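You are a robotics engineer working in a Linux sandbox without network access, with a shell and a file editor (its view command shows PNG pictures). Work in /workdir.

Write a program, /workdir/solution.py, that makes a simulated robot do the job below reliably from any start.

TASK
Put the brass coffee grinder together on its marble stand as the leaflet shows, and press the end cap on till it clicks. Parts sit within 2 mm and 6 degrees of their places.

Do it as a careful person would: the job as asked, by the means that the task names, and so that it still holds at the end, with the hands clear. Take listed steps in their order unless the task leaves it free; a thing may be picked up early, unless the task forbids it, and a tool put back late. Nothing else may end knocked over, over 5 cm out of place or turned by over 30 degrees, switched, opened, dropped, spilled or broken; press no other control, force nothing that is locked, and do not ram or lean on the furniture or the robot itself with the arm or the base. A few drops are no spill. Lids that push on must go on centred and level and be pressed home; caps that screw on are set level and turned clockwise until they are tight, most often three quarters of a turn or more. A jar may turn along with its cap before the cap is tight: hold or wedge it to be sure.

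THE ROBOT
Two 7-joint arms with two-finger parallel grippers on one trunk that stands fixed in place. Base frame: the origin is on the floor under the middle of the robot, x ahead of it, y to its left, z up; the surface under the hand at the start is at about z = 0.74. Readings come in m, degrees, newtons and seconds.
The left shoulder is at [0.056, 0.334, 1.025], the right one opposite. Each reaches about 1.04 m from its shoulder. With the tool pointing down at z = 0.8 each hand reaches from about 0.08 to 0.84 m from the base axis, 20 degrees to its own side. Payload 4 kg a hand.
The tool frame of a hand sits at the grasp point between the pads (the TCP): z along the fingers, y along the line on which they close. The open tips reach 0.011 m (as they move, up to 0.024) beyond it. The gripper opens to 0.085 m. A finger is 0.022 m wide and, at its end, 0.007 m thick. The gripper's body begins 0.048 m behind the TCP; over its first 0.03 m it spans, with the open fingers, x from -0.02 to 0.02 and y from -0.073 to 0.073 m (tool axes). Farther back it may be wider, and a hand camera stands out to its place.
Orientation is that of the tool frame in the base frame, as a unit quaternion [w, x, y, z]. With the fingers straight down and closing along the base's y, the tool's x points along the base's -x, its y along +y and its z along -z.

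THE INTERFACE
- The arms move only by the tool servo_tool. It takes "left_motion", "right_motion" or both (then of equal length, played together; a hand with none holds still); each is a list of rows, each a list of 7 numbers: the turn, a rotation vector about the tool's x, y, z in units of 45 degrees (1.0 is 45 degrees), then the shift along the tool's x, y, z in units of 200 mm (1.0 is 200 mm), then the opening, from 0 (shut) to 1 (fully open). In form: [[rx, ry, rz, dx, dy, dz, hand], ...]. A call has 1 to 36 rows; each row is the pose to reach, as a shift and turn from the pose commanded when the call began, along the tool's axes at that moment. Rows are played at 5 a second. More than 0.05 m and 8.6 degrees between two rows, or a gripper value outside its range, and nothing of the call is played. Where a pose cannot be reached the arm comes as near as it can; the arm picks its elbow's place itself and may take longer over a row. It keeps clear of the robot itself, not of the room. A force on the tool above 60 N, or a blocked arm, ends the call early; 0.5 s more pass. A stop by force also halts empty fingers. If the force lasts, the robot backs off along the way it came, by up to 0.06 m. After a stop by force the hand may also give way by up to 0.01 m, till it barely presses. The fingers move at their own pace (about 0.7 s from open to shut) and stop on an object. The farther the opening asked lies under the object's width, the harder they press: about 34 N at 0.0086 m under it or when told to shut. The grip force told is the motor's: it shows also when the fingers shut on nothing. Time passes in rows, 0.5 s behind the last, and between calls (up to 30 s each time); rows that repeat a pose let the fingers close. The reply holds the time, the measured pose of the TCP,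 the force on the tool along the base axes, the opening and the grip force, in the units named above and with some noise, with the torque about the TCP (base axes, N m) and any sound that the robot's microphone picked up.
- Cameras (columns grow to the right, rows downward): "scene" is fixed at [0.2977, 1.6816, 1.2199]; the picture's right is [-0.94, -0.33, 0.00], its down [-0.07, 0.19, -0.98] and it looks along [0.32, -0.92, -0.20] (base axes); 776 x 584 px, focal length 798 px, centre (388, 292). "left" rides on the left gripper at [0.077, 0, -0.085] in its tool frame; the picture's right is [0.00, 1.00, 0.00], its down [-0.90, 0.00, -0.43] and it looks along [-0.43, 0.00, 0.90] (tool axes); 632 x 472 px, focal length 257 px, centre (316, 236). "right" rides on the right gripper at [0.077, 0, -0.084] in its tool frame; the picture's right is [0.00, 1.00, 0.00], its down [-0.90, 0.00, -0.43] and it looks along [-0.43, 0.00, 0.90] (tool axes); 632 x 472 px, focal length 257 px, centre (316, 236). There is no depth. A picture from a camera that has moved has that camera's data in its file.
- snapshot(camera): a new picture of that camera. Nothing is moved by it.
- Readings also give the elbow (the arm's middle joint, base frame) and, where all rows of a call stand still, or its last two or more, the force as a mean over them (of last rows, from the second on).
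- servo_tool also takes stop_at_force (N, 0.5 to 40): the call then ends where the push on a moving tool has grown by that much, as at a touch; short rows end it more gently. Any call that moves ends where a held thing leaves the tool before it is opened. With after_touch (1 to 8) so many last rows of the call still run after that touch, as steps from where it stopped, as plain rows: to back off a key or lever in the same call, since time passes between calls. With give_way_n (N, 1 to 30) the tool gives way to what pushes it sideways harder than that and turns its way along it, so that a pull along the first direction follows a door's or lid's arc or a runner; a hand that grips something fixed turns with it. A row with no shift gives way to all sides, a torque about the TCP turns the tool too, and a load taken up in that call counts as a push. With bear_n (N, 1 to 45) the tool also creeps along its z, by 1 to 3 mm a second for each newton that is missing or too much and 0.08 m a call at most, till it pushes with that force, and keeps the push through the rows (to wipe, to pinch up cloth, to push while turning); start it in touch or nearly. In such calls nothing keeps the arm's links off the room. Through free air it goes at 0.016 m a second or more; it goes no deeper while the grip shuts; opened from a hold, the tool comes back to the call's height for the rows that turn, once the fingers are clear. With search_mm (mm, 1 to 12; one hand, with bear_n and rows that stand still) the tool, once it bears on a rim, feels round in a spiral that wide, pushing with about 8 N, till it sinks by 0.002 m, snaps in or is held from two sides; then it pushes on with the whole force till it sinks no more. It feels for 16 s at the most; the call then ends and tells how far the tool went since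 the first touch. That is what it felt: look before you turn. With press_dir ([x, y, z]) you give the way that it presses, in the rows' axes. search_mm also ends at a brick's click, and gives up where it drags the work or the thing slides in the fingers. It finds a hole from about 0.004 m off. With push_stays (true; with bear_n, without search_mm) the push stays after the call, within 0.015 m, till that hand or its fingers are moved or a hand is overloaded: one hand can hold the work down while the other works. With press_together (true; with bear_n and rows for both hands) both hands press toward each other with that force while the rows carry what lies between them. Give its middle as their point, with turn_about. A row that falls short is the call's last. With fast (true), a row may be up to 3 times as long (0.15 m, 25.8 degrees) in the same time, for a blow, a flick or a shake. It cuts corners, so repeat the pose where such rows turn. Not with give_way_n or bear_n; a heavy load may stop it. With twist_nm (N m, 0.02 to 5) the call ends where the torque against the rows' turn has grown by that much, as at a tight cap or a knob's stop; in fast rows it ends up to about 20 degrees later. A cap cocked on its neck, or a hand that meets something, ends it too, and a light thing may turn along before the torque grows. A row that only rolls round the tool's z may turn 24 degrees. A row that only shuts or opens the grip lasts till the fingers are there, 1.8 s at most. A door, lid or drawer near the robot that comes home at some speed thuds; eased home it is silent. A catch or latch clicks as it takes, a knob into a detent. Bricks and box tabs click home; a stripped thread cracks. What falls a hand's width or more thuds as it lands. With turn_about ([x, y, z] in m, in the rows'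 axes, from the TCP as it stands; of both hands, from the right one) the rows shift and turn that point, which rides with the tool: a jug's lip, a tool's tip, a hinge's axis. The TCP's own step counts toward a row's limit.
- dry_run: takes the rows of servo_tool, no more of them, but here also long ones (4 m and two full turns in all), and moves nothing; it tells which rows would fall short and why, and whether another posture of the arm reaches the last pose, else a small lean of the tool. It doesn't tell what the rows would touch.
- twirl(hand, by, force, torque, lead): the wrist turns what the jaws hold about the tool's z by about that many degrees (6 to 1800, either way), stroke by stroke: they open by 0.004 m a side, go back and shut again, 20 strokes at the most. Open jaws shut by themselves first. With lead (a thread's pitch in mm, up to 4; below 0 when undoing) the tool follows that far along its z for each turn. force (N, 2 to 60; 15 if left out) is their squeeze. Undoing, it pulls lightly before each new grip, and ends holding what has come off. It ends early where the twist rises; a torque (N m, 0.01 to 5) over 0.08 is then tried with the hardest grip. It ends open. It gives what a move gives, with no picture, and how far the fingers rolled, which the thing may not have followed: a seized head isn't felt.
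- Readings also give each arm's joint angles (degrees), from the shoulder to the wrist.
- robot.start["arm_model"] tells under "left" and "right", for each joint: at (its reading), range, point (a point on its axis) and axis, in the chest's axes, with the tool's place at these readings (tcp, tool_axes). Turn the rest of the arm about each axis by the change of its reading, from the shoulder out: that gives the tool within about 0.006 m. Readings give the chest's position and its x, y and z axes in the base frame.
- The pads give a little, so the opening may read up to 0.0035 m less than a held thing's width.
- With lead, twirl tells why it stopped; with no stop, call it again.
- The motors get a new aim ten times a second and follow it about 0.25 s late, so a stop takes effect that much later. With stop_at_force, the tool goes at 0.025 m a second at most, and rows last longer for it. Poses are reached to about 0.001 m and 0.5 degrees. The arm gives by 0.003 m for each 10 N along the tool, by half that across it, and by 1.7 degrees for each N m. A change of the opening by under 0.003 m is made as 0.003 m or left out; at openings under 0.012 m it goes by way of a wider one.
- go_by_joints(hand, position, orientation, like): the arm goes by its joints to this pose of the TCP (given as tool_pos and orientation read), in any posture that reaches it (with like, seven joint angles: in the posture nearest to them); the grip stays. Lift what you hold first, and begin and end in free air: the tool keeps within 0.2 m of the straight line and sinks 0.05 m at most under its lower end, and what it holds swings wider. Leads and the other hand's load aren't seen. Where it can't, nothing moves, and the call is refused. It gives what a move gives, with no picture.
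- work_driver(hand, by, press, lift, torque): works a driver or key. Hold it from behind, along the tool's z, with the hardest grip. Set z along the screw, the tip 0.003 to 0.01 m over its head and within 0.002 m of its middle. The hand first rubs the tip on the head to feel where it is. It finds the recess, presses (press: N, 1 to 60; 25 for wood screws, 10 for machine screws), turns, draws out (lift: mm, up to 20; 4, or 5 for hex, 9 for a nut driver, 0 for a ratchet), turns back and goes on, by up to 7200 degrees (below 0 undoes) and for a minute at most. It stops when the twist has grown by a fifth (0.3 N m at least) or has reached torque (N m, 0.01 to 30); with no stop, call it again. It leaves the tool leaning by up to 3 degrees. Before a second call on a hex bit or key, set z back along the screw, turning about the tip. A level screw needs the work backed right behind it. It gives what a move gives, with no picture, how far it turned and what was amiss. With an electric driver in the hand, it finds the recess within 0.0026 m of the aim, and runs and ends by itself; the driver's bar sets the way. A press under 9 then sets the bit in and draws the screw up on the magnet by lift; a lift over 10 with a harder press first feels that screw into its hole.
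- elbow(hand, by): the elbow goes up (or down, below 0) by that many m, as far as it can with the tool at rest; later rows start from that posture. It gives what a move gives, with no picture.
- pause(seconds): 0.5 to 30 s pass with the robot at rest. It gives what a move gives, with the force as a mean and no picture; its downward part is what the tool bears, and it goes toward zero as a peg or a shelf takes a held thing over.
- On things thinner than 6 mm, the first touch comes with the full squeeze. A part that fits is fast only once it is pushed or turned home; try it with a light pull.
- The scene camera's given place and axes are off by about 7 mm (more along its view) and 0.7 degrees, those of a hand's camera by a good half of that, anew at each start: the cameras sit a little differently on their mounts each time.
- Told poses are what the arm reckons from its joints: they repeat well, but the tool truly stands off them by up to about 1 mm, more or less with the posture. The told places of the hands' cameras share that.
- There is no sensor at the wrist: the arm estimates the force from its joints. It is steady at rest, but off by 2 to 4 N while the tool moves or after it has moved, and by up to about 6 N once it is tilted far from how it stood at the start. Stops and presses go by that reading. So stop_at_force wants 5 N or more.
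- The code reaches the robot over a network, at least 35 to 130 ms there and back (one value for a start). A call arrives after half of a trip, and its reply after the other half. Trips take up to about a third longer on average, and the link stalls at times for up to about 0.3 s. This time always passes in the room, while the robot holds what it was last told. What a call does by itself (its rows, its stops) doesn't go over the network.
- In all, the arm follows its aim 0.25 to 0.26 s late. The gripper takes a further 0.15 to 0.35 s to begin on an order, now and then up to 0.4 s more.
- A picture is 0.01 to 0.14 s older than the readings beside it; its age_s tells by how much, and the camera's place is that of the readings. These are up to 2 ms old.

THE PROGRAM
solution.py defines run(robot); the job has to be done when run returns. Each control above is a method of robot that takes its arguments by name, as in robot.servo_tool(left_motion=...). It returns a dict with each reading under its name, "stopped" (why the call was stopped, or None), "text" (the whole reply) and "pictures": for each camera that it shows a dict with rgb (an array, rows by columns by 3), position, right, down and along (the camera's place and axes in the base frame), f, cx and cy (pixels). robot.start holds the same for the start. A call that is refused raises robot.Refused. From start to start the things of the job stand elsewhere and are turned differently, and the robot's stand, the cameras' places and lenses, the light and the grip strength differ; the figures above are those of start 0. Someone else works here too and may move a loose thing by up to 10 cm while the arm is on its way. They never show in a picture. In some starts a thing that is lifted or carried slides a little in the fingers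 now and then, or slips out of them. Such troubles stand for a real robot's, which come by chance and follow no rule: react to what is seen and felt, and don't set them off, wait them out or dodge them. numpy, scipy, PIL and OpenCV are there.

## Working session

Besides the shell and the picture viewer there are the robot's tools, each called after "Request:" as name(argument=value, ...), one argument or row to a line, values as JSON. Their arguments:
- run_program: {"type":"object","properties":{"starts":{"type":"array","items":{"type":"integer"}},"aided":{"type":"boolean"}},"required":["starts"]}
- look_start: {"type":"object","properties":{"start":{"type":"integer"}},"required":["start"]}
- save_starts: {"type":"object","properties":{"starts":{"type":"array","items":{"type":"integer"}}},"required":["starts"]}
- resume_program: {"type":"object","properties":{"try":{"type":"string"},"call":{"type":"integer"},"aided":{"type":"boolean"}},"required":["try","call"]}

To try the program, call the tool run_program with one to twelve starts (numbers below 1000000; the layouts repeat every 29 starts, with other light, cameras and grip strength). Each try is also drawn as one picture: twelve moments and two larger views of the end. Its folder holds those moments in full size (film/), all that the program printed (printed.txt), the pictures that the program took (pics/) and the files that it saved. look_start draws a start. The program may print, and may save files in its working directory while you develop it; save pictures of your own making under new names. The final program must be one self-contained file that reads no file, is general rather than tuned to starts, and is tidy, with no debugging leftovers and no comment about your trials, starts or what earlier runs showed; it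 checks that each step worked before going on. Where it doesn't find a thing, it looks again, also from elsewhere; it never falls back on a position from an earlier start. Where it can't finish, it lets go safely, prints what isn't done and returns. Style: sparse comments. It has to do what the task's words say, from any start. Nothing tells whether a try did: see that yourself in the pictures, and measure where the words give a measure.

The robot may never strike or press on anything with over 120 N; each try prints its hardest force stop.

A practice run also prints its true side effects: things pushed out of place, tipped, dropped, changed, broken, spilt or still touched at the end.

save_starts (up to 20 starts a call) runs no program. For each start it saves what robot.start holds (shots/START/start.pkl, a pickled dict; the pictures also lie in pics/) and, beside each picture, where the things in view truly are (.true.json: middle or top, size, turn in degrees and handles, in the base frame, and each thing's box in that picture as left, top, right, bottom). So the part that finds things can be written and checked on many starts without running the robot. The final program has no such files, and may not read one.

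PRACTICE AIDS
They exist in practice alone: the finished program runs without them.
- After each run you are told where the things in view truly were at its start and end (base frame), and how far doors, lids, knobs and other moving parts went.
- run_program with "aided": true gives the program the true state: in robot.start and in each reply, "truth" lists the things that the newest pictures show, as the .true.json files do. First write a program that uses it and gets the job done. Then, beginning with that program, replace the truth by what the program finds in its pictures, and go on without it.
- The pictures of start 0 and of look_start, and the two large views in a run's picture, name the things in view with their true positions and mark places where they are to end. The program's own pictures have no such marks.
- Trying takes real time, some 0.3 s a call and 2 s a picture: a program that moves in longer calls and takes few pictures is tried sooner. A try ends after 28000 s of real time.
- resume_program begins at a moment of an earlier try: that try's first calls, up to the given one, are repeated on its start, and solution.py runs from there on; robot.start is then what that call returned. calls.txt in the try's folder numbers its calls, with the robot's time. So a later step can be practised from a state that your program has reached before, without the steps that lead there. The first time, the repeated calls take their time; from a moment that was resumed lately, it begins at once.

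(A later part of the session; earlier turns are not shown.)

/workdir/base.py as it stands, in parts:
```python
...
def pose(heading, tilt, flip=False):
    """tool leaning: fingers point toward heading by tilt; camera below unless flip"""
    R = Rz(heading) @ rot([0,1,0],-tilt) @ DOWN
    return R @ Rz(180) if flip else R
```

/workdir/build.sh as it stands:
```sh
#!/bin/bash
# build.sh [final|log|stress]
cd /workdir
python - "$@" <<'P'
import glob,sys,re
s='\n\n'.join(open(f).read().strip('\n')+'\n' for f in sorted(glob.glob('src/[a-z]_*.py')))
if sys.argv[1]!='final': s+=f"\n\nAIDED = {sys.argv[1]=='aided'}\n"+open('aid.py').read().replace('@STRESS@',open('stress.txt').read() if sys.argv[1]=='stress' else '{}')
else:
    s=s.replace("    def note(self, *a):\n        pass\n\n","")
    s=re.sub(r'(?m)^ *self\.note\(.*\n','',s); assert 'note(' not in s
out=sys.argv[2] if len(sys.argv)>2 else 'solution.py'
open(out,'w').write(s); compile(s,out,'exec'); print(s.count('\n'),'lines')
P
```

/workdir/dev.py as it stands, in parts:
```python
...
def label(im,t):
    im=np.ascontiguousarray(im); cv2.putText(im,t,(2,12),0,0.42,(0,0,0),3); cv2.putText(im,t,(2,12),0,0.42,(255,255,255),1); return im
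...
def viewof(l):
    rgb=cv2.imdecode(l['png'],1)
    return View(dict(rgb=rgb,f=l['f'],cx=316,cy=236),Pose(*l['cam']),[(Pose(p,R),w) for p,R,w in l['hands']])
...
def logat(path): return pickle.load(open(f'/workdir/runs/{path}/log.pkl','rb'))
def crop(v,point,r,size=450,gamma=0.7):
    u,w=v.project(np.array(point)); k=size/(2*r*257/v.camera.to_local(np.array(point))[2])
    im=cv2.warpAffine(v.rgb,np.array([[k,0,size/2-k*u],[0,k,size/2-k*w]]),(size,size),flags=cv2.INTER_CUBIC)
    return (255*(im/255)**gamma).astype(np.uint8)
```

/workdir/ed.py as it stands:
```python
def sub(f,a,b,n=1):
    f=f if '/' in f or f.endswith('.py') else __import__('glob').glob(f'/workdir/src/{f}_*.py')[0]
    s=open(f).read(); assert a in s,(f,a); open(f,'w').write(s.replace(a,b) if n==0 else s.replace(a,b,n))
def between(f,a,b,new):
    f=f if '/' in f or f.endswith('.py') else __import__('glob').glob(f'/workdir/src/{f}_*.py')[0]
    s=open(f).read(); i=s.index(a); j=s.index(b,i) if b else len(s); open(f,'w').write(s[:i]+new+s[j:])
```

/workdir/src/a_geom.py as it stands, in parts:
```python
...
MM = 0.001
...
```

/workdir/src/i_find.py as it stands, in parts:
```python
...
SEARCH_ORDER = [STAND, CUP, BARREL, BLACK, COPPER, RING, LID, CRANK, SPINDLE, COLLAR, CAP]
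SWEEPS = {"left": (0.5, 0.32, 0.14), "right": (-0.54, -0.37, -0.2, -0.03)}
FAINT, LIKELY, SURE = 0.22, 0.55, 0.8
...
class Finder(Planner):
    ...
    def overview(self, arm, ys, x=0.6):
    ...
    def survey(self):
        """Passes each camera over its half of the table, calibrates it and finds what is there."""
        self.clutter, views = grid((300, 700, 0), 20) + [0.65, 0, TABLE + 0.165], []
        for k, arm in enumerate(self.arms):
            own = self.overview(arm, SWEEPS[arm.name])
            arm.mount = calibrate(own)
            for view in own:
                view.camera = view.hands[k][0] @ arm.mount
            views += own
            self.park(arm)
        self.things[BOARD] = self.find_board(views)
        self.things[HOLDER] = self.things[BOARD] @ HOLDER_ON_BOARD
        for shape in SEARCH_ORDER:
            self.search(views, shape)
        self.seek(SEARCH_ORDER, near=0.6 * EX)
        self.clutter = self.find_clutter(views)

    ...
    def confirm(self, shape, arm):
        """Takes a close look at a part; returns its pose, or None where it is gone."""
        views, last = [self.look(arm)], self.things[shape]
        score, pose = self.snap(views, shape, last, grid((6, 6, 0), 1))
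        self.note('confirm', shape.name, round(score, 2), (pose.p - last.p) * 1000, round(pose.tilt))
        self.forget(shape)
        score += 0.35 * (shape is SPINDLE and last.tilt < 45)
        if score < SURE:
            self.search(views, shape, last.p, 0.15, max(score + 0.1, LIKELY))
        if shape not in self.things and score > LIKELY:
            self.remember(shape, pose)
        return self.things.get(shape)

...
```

```bash
cd /workdir && export OMP_NUM_THREADS=1 && python - <<'E'
from ed import *
sub('i','"right": (-0.54, -0.37, -0.2, -0.03)}','"right": (-0.7, -0.54, -0.37, -0.2, -0.03)}')
sub('i','own = self.overview(arm, SWEEPS[arm.name])','own = self.overview(arm, SWEEPS[arm.name][-4:])')
E
for s in 4002 4034 4038; do echo "--- $s"; sed -n '/===== end cap/,$p' runs/037_start$s/notes.txt | grep -v ' push ' | cut -c1-200 | head -70; done
```

```text
--- 4002
[473 487s] ===== end cap
[473 487s] POSE end cap tilt 0 true 0 [-0.9 -0.3 -0. ]
[473 487s] plan end cap right True 0 [  9.  58. -25.  54.  22.  72. -90.]
[473 487s] park left
[477 497s] confirm end cap 0.54 [ 0.5 -0.5 -0. ] 0
[477 497s] search end cap [(0.54, [671, -128, 761]), (0.15, [576, -128, 760]), (0.08, [583, -252, 761]), (0.07, [540, -149, 760])]
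[482 504s] search end cap [(0.64, [670, -128, 761]), (0.19, [560, -33, 760]), (0.14, [572, -110, 761]), (0.15, [562, -8, 761]), (0.1, [573, -181, 761]), (0.18, [643, 31, 760]), (0.13, [532, -194, 761]
[495 520s] park left
[498 525s] search end cap [(0.6, [670, -127, 761]), (0.33, [852, -458, 748]), (0.23, [408, -118, 748]), (0.34, [834, -349, 748]), (0.26, [723, -452, 748]), (0.28, [800, -441, 748]), (0.27, [688, -423,
[512 547s] search end cap [(0.67, [669, -127, 761]), (0.33, [855, -456, 749]), (0.29, [827, -354, 748]), (0.23, [798, -439, 749]), (0.3, [720, -450, 748]), (0.19, [403, -110, 749]), (0.24, [652, -348,
[512 547s] POSE end cap tilt 0 true 0 [-1.7 -0.2 -0. ]
[512 547s] plan end cap right True 0 [   9.   58.  -25.   54.   22.   72. -135.]
[516 556s] confirm end cap 0.5 [ 1.1 -5.9 -0. ] 0
[516 556s] search end cap [(0.55, [670, -128, 761]), (0.45, [662, -108, 760]), (0.1, [575, -144, 761]), (0.09, [574, -118, 761]), (0.15, [568, -44, 761]), (0.08, [588, -231, 761]), (0.11, [686, -31, 7
[521 564s] search end cap [(0.63, [671, -128, 761]), (0.17, [560, -36, 760]), (0.14, [572, -113, 761]), (0.17, [562, -8, 761]), (0.12, [574, -182, 761]), (0.2, [644, 30, 760]), (0.09, [535, -193, 760]
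[535 583s] search end cap [(0.62, [670, -127, 761]), (0.31, [856, -457, 749]), (0.22, [410, -120, 749]), (0.33, [834, -349, 748]), (0.32, [800, -442, 748]), (0.25, [724, -453, 748]), (0.26, [688, -422
[549 606s] search end cap [(0.68, [670, -127, 761]), (0.36, [852, -459, 748]), (0.24, [801, -441, 748]), (0.29, [826, -349, 757]), (0.29, [721, -450, 748]), (0.17, [403, -115, 749]), (0.22, [640, -349
[549 606s] POSE end cap tilt 0 true 0 [-1.3 -0.4 -0. ]
[549 606s] plan end cap right True 0 [  9.  58. -25.  54.  22.  72.  15.]
[553 622s] confirm end cap 0.5 [ 0.4  0.8 -0. ] 0
[553 622s] search end cap [(0.56, [666, -111, 760]), (0.16, [577, -109, 760]), (0.1, [586, -166, 761]), (0.1, [577, -36, 761]), (0.09, [583, -228, 760]), (0.03, [667, -62, 760])]
[558 634s] search end cap [(0.64, [670, -128, 761]), (0.44, [671, -159, 760]), (0.19, [560, -38, 760]), (0.17, [562, -8, 761]), (0.15, [572, -113, 761]), (0.12, [572, -172, 761]), (0.1, [534, -192, 76
[572 653s] search end cap [(0.61, [670, -128, 761]), (0.26, [515, -79, 761]), (0.35, [852, -459, 748]), (0.2, [409, -120, 748]), (0.33, [800, -441, 748]), (0.33, [833, -349, 748]), (0.24, [723, -453, 
[586 676s] search end cap [(0.66, [670, -127, 761]), (0.34, [855, -456, 749]), (0.29, [833, -353, 748]), (0.22, [800, -441, 748]), (0.25, [722, -448, 749]), (0.16, [403, -114, 749]), (0.22, [640, -349
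[586 676s] POSE end cap tilt 0 true 0 [-1.3 -0.4 -0. ]
[586 676s] plan end cap right True 0 [   9.   58.  -25.   54.   22.   72. -135.]
[590 686s] confirm end cap 0.56 [ 0.4 -0.5  0. ] 0
[590 686s] search end cap [(0.56, [670, -128, 761]), (0.46, [671, -156, 760]), (0.11, [574, -141, 760]), (0.12, [568, -51, 761]), (0.09, [587, -231, 761]), (0.11, [686, -31, 761])]
[595 694s] hold 0.47 [-0.2  0.2  0.3] [-0.1  1.4 -0. ]
[602 705s] hold 0.55 [-0.5 -0.1  0.7] [ 0.  -0.8  0. ]
[604 705s]   watch 0.31 [ 0.  -1.5  0. ]
[610 708s]   watch 0.31 [ 0.  -1.5  0. ]
[610 708s]   mouth [ 0.7  0.  -0.7] 0.4 [-0.1 -0.1 -0. ]
[610 708s]   mouth [ 0.7 -1.3  0.3] 0.45 [-0.  0.  0.]
[610 708s]   held 0.69 [ 0.  -0.   0.1]
[610 708s] align spindle [-1.1  0.1  8. ] 0.2
[612 710s]   moved [ 0.2 -0.2 -0. ]
[614 710s]   watch 0.31 [ 0.  -1.5  0. ]
[614 710s]   mouth [ 1.  -0.3 -0.3] 0.4 [-0.1  0.   0. ]
[614 710s]   mouth [ 0.7 -1.3  0.3] 0.46 [-0. -0.  0.]
[614 710s]   held 0.39 [ 0.1 -0.1  0. ]
[614 710s] align spindle [-0.2 -0.2  3.7] 0.5
[616 712s] entered 0 -4.7 [-0.5  0.1  0.1]
[618 714s] lowered 0.1 [-0.9 -1.3  4.8]
[636 726s]    eased [-0.2  0.2 -2.9] [-2.5 -0.2  4.8]
[636 726s] pushed -2.8 [-2.5 -0.2  4.8]
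[637 727s]   reply servo_tool None [("right joints allow a turn about the tool's z of", [140.0, -320.0]), ('heard', 'snap')]
[641 729s]   inspect 2 0.58 [-0.1  0.  -0.3] 0.2 44.7
[641 729s] TRUE end cap [0. 0.] z 1 tilt 0 yaw -126.0
[643 729s]   inspect 2 0.53 [-0.7  0.7 -0. ] 5.2 -90.3
[643 729s] TRUE grinder crank [  0. -33.] z -7 tilt 5 yaw -90.0
[643 729s] park left
[644 733s] park right
--- 4034
[491 486s] ===== end cap
[491 486s] POSE end cap tilt 0 true 0 [ 0.9  2.1 -0. ]
[491 486s] plan end cap right True 0 [ -5.  53. -25.  64.  22.  67. -49.]
[494 493s] confirm end cap 0.83 [-0.6 -0.8 -0. ] 0
[499 500s] hold 0.54 [-0.8 -0.1  0.9] [-0.  -1.9 -0. ]
[505 509s] hold 0.49 [-0.5 -0.   0.6] [-0.1 -1.1 -0. ]
[507 509s]   watch 0.28 [1.5 0.  0. ]
[513 512s]   watch 0.28 [1.5 0.  0. ]
[513 512s]   mouth [ 2.7 -0.7  0.3] 0.41 [-0. -0.  0.]
[513 512s]   mouth [ 0.3 -1.7  0.7] 0.46 [-0.2  0.1  0. ]
[513 512s]   held 0.35 [ 0.   0.1 -0.2]
[513 512s] align spindle [-2.2  0.9  6.7] 0.4
[515 514s]   moved [ 0.1 -0.1 -0.1]
[517 514s]   watch 0.29 [1.5 1.5 0. ]
[517 514s]   mouth [ 3.  -0.3  0. ] 0.42 [-0. -0. -0.]
[517 514s]   mouth [ 0.  -2.   0.7] 0.46 [-0.1  0.1  0. ]
[517 514s]   held 0.42 [-0.1  0.  -0.2]
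[517 514s] align spindle [-0.  -0.4  4.1] 0.6
[519 516s] entered 0 -1.2 [-0.7  0.2  3.3]
[525 520s] entered 1 -1.3 [0.  0.2 3.2]
[531 524s] entered 2 -1.3 [-0.3 -0.3  3.2]
[537 528s] entered 3 -1.5 [-0.1 -0.3  3. ]
[543 532s] entered 4 -1.4 [-0.2  0.1  3.1]
[549 536s]   reply servo_tool stopped in row 5 (right hand): the force on the tool changed by as much as was asked; the commanded pose now lies on the row's line, as far along as the tool got [("right
[550 537s] entered 5 -1.3 [0.3 0.1 3.2]
[556 540s] entered 6 -1.2 [ 1.  -0.2  3.3]
[559 542s] hold 0.45 [-0.2 -0.1  0.1] [-0.  0. -0.]
[563 543s]   watch 0.28 [1.5 0.  0. ]
[563 543s]   mouth [3.  0.  0.3] 0.4 [-0. -0.  0.]
[563 543s]   mouth [ 0.3 -1.7  0.7] 0.47 [ 0.1 -0.  -0. ]
[563 543s]   held 0.43 [ 0.   0.1 -0.1]
[563 543s] align spindle [ 0.2 -0.3  7. ] 0.4
[565 545s]   moved [-0.1 -0.1  0.2]
[567 545s]   watch 0.28 [1.5 0.  0. ]
[567 545s]   mouth [ 2.7 -0.3  0. ] 0.41 [-0.  0.  0.]
[567 545s]   mouth [ 0.3 -1.7  0.7] 0.47 [ 0.1 -0.1 -0. ]
[567 545s]   held 0.45 [-0.1  0.  -0.1]
[567 545s] align spindle [0.3 0.4 4.5] 0.2
[569 547s] entered 0 -1.6 [0.4 0.4 2.9]
[575 551s] entered 1 -1.7 [-0.7  0.6  2.8]
[581 555s] entered 2 -1.8 [-0.2  0.9  2.7]
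[587 559s] entered 3 -1.6 [-0.  -1.1  2.9]
[593 563s] entered 4 -1.8 [0.7 0.2 2.7]
[599 567s] entered 5 -4.0 [-0.1 -0.5  0.5]
[601 568s] lowered -0.9 [-1.4  0.8  1.4]
[613 576s]   reply servo_tool None [("right joints allow a turn about the tool's z of", [90.0, -290.0]), ('heard', 'snap')]
[615 578s]    eased [-0.4  0.5 -1.6] [-1.   0.4  1.1]
[615 578s] pushed -2.5 [-1.   0.4  1.1]
[620 581s]   inspect 2 0.4 [ 0.1 -0.8 -2. ] 0.4 -14.9
[620 581s] TRUE end cap [ 2. -1.] z -0 tilt 1 yaw -146.0
[622 581s]   inspect 2 0.48 [-1.2  1.5 -0.8] 4.3 -89.2
[622 581s] TRUE grinder crank [  2. -34.] z -7 tilt 6 yaw -89.0
[622 581s] park left
[623 585s] park right
--- 4038
[518 594s] ===== end cap
[518 594s] POSE end cap tilt 0 true 0 [-0.2  0.  -0. ]
[518 594s] plan end cap right True 0 [  -6.   60.  -25.   50.   22.   74. -133.]
[522 601s] confirm end cap 0.83 [ 0.2 -0.3 -0. ] 0
[527 608s] hold 0.51 [-1.   0.2  1.3] [-0.1 -2.6 -0. ]
[532 617s] hold 0.52 [-0.5 -0.   0.6] [ 0.1 -1.   0. ]
[534 617s]   watch 0.34 [0. 0. 0.]
[540 621s]   watch 0.34 [0. 0. 0.]
[540 621s]   mouth [ 1.7 -2.  -0.3] 0.41 [-0.1 -0.   0. ]
[540 621s]   mouth [-0.3 -0.3  0.3] 0.49 [ 0.  0. -0.]
[540 621s]   held 0.36 [-0.1  0.2 -0.4]
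[540 621s] align spindle [-1.1  1.8  6.5] 0.2
[542 623s]   moved [-0.3  0.   0.7]
[544 623s]   watch 0.34 [0. 0. 0.]
[544 623s]   mouth [ 1.7 -2.  -0.7] 0.43 [-0.1  0.   0. ]
[544 623s]   mouth [-0.3 -0.3  0.3] 0.49 [ 0.  0. -0.]
[544 623s]   held 0.37 [-0.1  0.2 -0.4]
[544 623s] align spindle [-0.5  0.4  4.7] 0.1
[548 626s]   moved [0.4 0.6 0.5]
[550 626s]   watch 0.34 [0. 0. 0.]
[550 626s]   mouth [ 1.7 -2.3 -0.7] 0.44 [ 0.  0. -0.]
[550 626s]   mouth [-0.3 -0.3  0.3] 0.49 [ 0.  0. -0.]
[550 626s]   held 0.37 [ 0.2 -0.5  0.2]
[550 626s] align spindle [0.4 0.4 4.7] 1.8
[554 629s]   moved [ 0.8 -0.   0.5]
[556 631s]   reply servo_tool stopped in row 6 (right hand): the force on the tool changed by as much as was asked; the commanded pose now lies on the row's line, as far along as the tool got [("right
[557 632s] entered 0 -1.6 [ 0.3 -0.2  3.6]
[563 637s] entered 1 -1.6 [ 0.3 -0.1  3.6]
[569 641s]   reply servo_tool stopped in row 5 (right hand): the force on the tool changed by as much as was asked; the commanded pose now lies on the row's line, as far along as the tool got [("right
[570 642s] entered 2 -1.8 [ 0.3 -0.1  3.4]
[576 646s] entered 3 -1.6 [ 0.1 -0.3  3.6]
[582 650s]   reply servo_tool stopped in row 5 (right hand): the force on the tool changed by as much as was asked; the commanded pose now lies on the row's line, as far along as the tool got [("right
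[583 652s] entered 4 -1.7 [0.4 0.3 3.5]
[589 656s] entered 5 -5.3 [-0.3  0.6 -0.1]
[591 657s] lowered -0.3 [ 0.2 -1.9  0.5]
[615 675s]    eased [ 0.6 -0.8 -4.6] [-0.5 -1.8 -0.8]
[615 675s] pushed -4.9 [-0.5 -1.8 -0.8]
[620 678s]   inspect 2 0.47 [ 0.9 -1.2 -0.8] 1.4 59.7
[620 678s] TRUE end cap [ 2. -1.] z 1 tilt 0 yaw -89.0
[622 678s]   inspect 2 0.51 [-0.2  0.4 -0.4] 5.1 -89.7
[622 678s] TRUE grinder crank [  2. -34.] z -7 tilt 6 yaw -90.0
[622 678s] park right
[635 703s]   reply servo_tool None [("left joints allow a turn about the tool's z of", [310.0, -130.0]), ('heard', 'snap')]
[636 705s]    eased [ 0.1  0.3 -1.2] [-1.6  0.6  4. ]
[637 706s] park left
[639 711s] park right
```

```bash
cd /workdir && export OMP_NUM_THREADS=1 && cat src/e_fit.py && cat > t60.py <<'E'
from dev import *
log=logat('037_start4002')
ims=[]
for l in log:
    if l['n'] in (477,480,482,516,553,590):
        v=viewof(l); ims.append(label(crop(v,[0.671,-0.127,0.761],0.05,400),str(l['n'])))
cv2.imwrite('pics/t60.png',np.vstack([np.hstack(ims[:3]),np.hstack(ims[3:6])])[...,::-1])
E
python t60.py
```

```text
# Outline fitting

def calibrate(views):
    """The camera's true place on its hand, from pictures of the open fingers."""
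    t = np.linspace(0, 1, 10)[:, None]
    edges = np.vstack([FINGER_EDGES, FINGER_EDGES * [1, -1, 1]])
    points = np.vstack([a + t * (b - a) for a, b in edges])
    ahead = points + np.repeat(unit(edges[:, 1] - edges[:, 0]), len(t), 0) * 1e-4
    spread = np.r_[4 * MM * np.ones(3), np.radians([0.3, 0.3, 0.3])]

    def mount(x):
        return MOUNT @ Pose(MOUNT.R.T @ (x * spread)[:3], turn((x * spread)[3:]))

    def project(x, p):
        d = mount(x).to_local(p)
        return d[..., :2] / d[..., 2:] * views[0].f + views[0].centre

    x = np.zeros(6)
    shifts = np.array(list(itertools.product(*[np.arange(-12, 12.1, 1.25)] * 2, range(-14, 15, 2)))) * MM
    normals = normals_of(project(x, points), project(x, ahead))
    uv = project(x, points[::2] - shifts[:, None])
    x[:3] = shifts[sum(v.edge_strength(uv, normals[::2], 2).mean(1) for v in views).argmax()] / spread[:3]
    for reach in (5, 3, 2, 2, 1.5, 1.5):
        uv = project(x, points)
        normals = normals_of(uv, project(x, ahead))
        J = np.stack([((project(x + 1e-3 * e, points) - uv) * normals).sum(1) * 1e3 for e in np.eye(6)], 1)
        offsets, strength = np.hstack([v.nearest_edges(uv, normals, reach) for v in views])
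        weights = strength * np.tile(views[0].frames(uv), len(views))
        x = x + robust_step(np.tile(J, (len(views), 1)), offsets, weights, reach / 5, -x)
    return mount(x)


def in_sight(view, points, others=()):
    """Which points lie in the picture with no hand or other thing before them."""
    uv = view.project(points)
    seen = view.frames(uv) & (view.camera.to_local(points)[:, 2] > 0.02)
    u, v = np.rint(uv[seen]).astype(int).T
    seen[seen] = np.linalg.norm(points[seen] - view.camera.p, axis=1) < view.hand_range[v, u]
    for shape, pose in others:
        seen[seen] = ~shape.hides(pose.to_local(points[seen]), pose.to_local(view.camera.p))
    return seen


def visible_outline(view, shape, pose, others=(), spacing=1.5):
    """World points, picture normals and weights of a part's outline."""
    eye = pose.to_local(view.camera.p)
    out = shape.outline(eye, spacing * np.linalg.norm(eye - shape.middle) / view.f)
    points, tangents = pose.to_world(out[:, :3]), out[:, 3:6] @ pose.R.T
    seen = in_sight(view, points, [other for other in others if other[0] is not shape])
    points, tangents = points[seen], tangents[seen]
    uv, ahead = view.project(points), view.project(points + 1e-4 * tangents)
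    length = np.linalg.norm(ahead - uv, axis=1) * np.linalg.norm(points - view.camera.p, axis=1) / (1e-4 * view.f)
    return points, normals_of(uv, ahead), out[seen, 6] * np.minimum(length, 1)


def freedom(shift, tilt, yaw=0.0, axes=np.eye(3)):
    """The motions a fit may use, one spread each: shifts (mm) and turns (degrees) along the axes."""
    spreads = np.r_[np.ones(3) * shift * MM, np.radians(np.r_[np.ones(2) * tilt, yaw])]
    return (np.kron(np.eye(2), axes.T) * spreads[:, None])[spreads > 0]


def moved(pose, twist, pivot):
    R = turn(twist[3:])
    return Pose(pivot + R @ (pose.p - pivot) + twist[:3], R @ pose.R)


def support(views, shape, pose, others=()):
    """The share of the outline that lies on edges, for each view that shows enough of it."""
    shares = []
    for view in views:
        points, normals, weights = visible_outline(view, shape, pose, others)
        if weights.sum() > 8:
            offsets, strength = view.nearest_edges(view.project(points), normals, 1.5)
            shares.append(np.average(strength * np.exp(-(offsets / 1.2) ** 2), weights=weights))
    return shares


def fit(views, shape, pose, free, others=(), reaches=(4, 3, 2, 1.5), pivot=None, prior=None):
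    """Pulls a part's outline onto the edges in the views; returns its pose."""
    pivot, prior = shape.middle if pivot is None else pivot, prior or pose
    off = np.r_[pose.to_world(pivot) - prior.to_world(pivot), rotvec(pose.R @ prior.R.T)]
    x = np.linalg.lstsq(free.T, off, rcond=None)[0]
    for reach in reaches:
        centre, rows = pose.to_world(pivot), []
        for view in views:
            points, normals, weights = visible_outline(view, shape, pose, others)
            if len(points):
                uv = view.project(points)
                motion = free[:, None, :3] + np.cross(free[:, None, 3:], points - centre)
                J = ((view.project(points + 1e-3 * motion) - uv) * normals).sum(-1).T * 1e3
                offsets, strength = view.nearest_edges(uv, normals, reach)
                rows.append(np.c_[J, offsets, weights * strength])
        if not rows:
            break
        rows = np.vstack(rows)
        step = robust_step(rows[:, :-2], rows[:, -2], rows[:, -1], reach / 3, -x)
        x, pose = x + step, moved(pose, step @ free, centre)
    return pose


def slide(views, items, shifts, others=(), blur=1.0):
    """How well the outlines of the (shape, pose) items meet edges at each of the shifts."""
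    total, weight = np.zeros(len(shifts)), 1e-6
    for view, (shape, pose) in itertools.product(views, items):
        points, normals, weights = visible_outline(view, shape, pose, others, 2.5)
        if len(points):
            total += view.edge_strength(view.project(points + shifts[:, None]), normals, blur) @ weights
            weight += weights.sum()
    return total / weight


def spot_near(view, shape, pose, shifts, others):
    """The pose, shifted to where the view shows the thing; None where it doesn't."""
    pose = pose + shifts[slide([view], [(shape, pose)], shifts, others).argmax()]
    pose = fit([view], shape, pose, freedom(2, 0), others, (2, 1.5, 1.5))
    return pose if sum(support([view], shape, pose, others)) > 0.25 else None


def sweep(views, points, tangents, shifts, blur):
    """Like slide, for a figure that looks the same from anywhere and shifts of any length."""
    total, weight = 0, 3
    for view, (point, tangent) in itertools.product(views, zip(points, tangents)):
        uv = view.project(point + shifts)
        seen = sample(view.hand_range, uv) > 8
        normals = normals_of(uv, view.project(point + tangent * MM + shifts))
        total, weight = total + view.edge_strength(uv, normals, blur) * seen, weight + seen
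    return total / weight


def contrast(views, shape, pose, shifts):
    """How much more of the part's colours lies within its silhouette than around it, at each shift."""
    total, weight, middle = np.zeros(len(shifts)), 0.1, pose.to_world(shape.middle)
    for view, (mix, pieces) in itertools.product(views, shape.patches):
        pieces = [view.project(pose.to_world(piece)) for piece in pieces]
        low, high = np.vstack(pieces).min(0), np.vstack(pieces).max(0)
        if (high - low).max() > 600:
            continue
        cell = min(np.sqrt((high - low).prod()) / 16, 2.5)
        mask = np.zeros(((high - low)[::-1] / cell + 10).astype(int), np.uint8)
        for piece in pieces:
            cv2.fillConvexPoly(mask, cv2.convexHull(np.rint((piece - low) / cell + 4).astype(np.int32)), 1)
        offsets = low - 4 * cell + view.project(middle + shifts)[:, None] - view.project(middle)
        means, shares = [], []
        for region in (mask, cv2.dilate(mask, np.ones((7, 7))) - mask):
            uv = np.argwhere(region)[:, ::-1] * cell
            paint, free = sample(view.paint(mix), offsets + uv[::len(uv) // 150 + 1]).mean(1).T
            means, shares = means + [paint / (free + 1e-3)], shares + [free]
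        share = ramp(np.minimum(*shares), 0.3, 1) * (0.3 / np.linalg.norm(middle - view.camera.p)) ** 2
        total, weight = total + share * (means[0] - means[1]), weight + share / len(shape.patches)
    return total / weight


def marking(views, shape, pose):
    """Above zero where the part's wall shows its mark the right way up."""
    if not shape.mark:
        return 0
    (mix, *heights), around, total, weight = shape.mark, toward(np.arange(0, 360, 4)), 0, 1
    rings = pose.to_world(np.array([around * shape.radius + height * MM * EZ for height in heights]))
    for view in views:
        facing = ramp((unit(view.camera.p - rings[0]) * (around @ pose.R.T)).sum(1), 0.2, 0.6)
        facing *= in_sight(view, rings[0]) & in_sight(view, rings[1])
        strong, weak = sample(view.paint(mix), view.project(rings))[..., 0]
        total, weight = total + facing @ (strong - weak), weight + facing.sum()
    return total / weight


def likeness(views, shape, pose, others=()):
    """How much the pictures show the part at this pose, by edges and colours; near one at best."""
    shares = support(views, shape, pose, others)
    colours = contrast(views, shape, pose, np.zeros((1, 3)))[0]
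    hidden = 1 - max((in_sight(view, pose.to_world(shape.hull[::5])).mean() for view in views), default=0)
    return (np.sum(shares) / (len(shares) + 0.1) + 0.7 * np.clip(colours, -1 + (shape is SPINDLE), 0.8)
            + marking(views, shape, pose) - 0.4 * max(0, hidden - 0.3))


def grid(half, step, axes=np.eye(3)):
    """Shifts within half (mm, for each axis) at the given step (mm)."""
    spans = [np.arange(-int(h / step), int(h / step) + 1) * step for h in half]
    return np.array(list(itertools.product(*spans))) * MM @ axes.T
```

View /workdir/pics/t60.png

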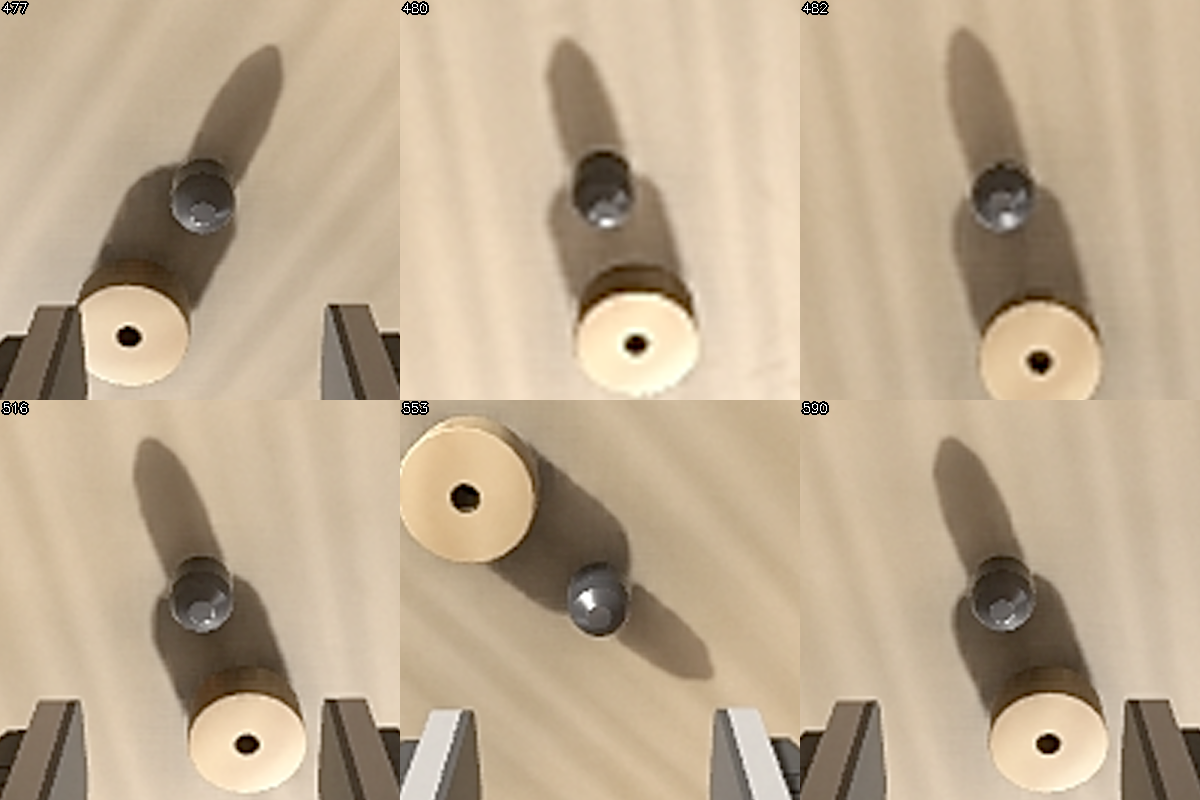

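```bash
cd /workdir && export OMP_NUM_THREADS=1 && python - <<'E'
from ed import *
sub('i','''        if shape not in self.things and score > LIKELY:
''','''        if shape not in self.things and score > LIKELY - 0.1 * (np.linalg.norm(pose.p - last.p) < 2 * MM):
''')
E
./build.sh log; grep -h "wide\|Slid\|slid\|not where" runs/037_*/notes.txt | head; grep -h "watch" runs/037_*/notes.txt | awk '{print $4}' | sort -n | awk '{a[NR]=$1} END{print NR,a[1],a[2],a[3],a[int(NR/20)],a[int(NR/2)]}'; grep -h " hold " runs/037_*/notes.txt | awk '{print $4}' | sort -n | head -8 | tr '\n' ' '
```

```text
2250 lines
505 0.23 0.23 0.24 0.27 0.32
0.4 0.41 0.41 0.42 0.42 0.42 0.43 0.43 
```

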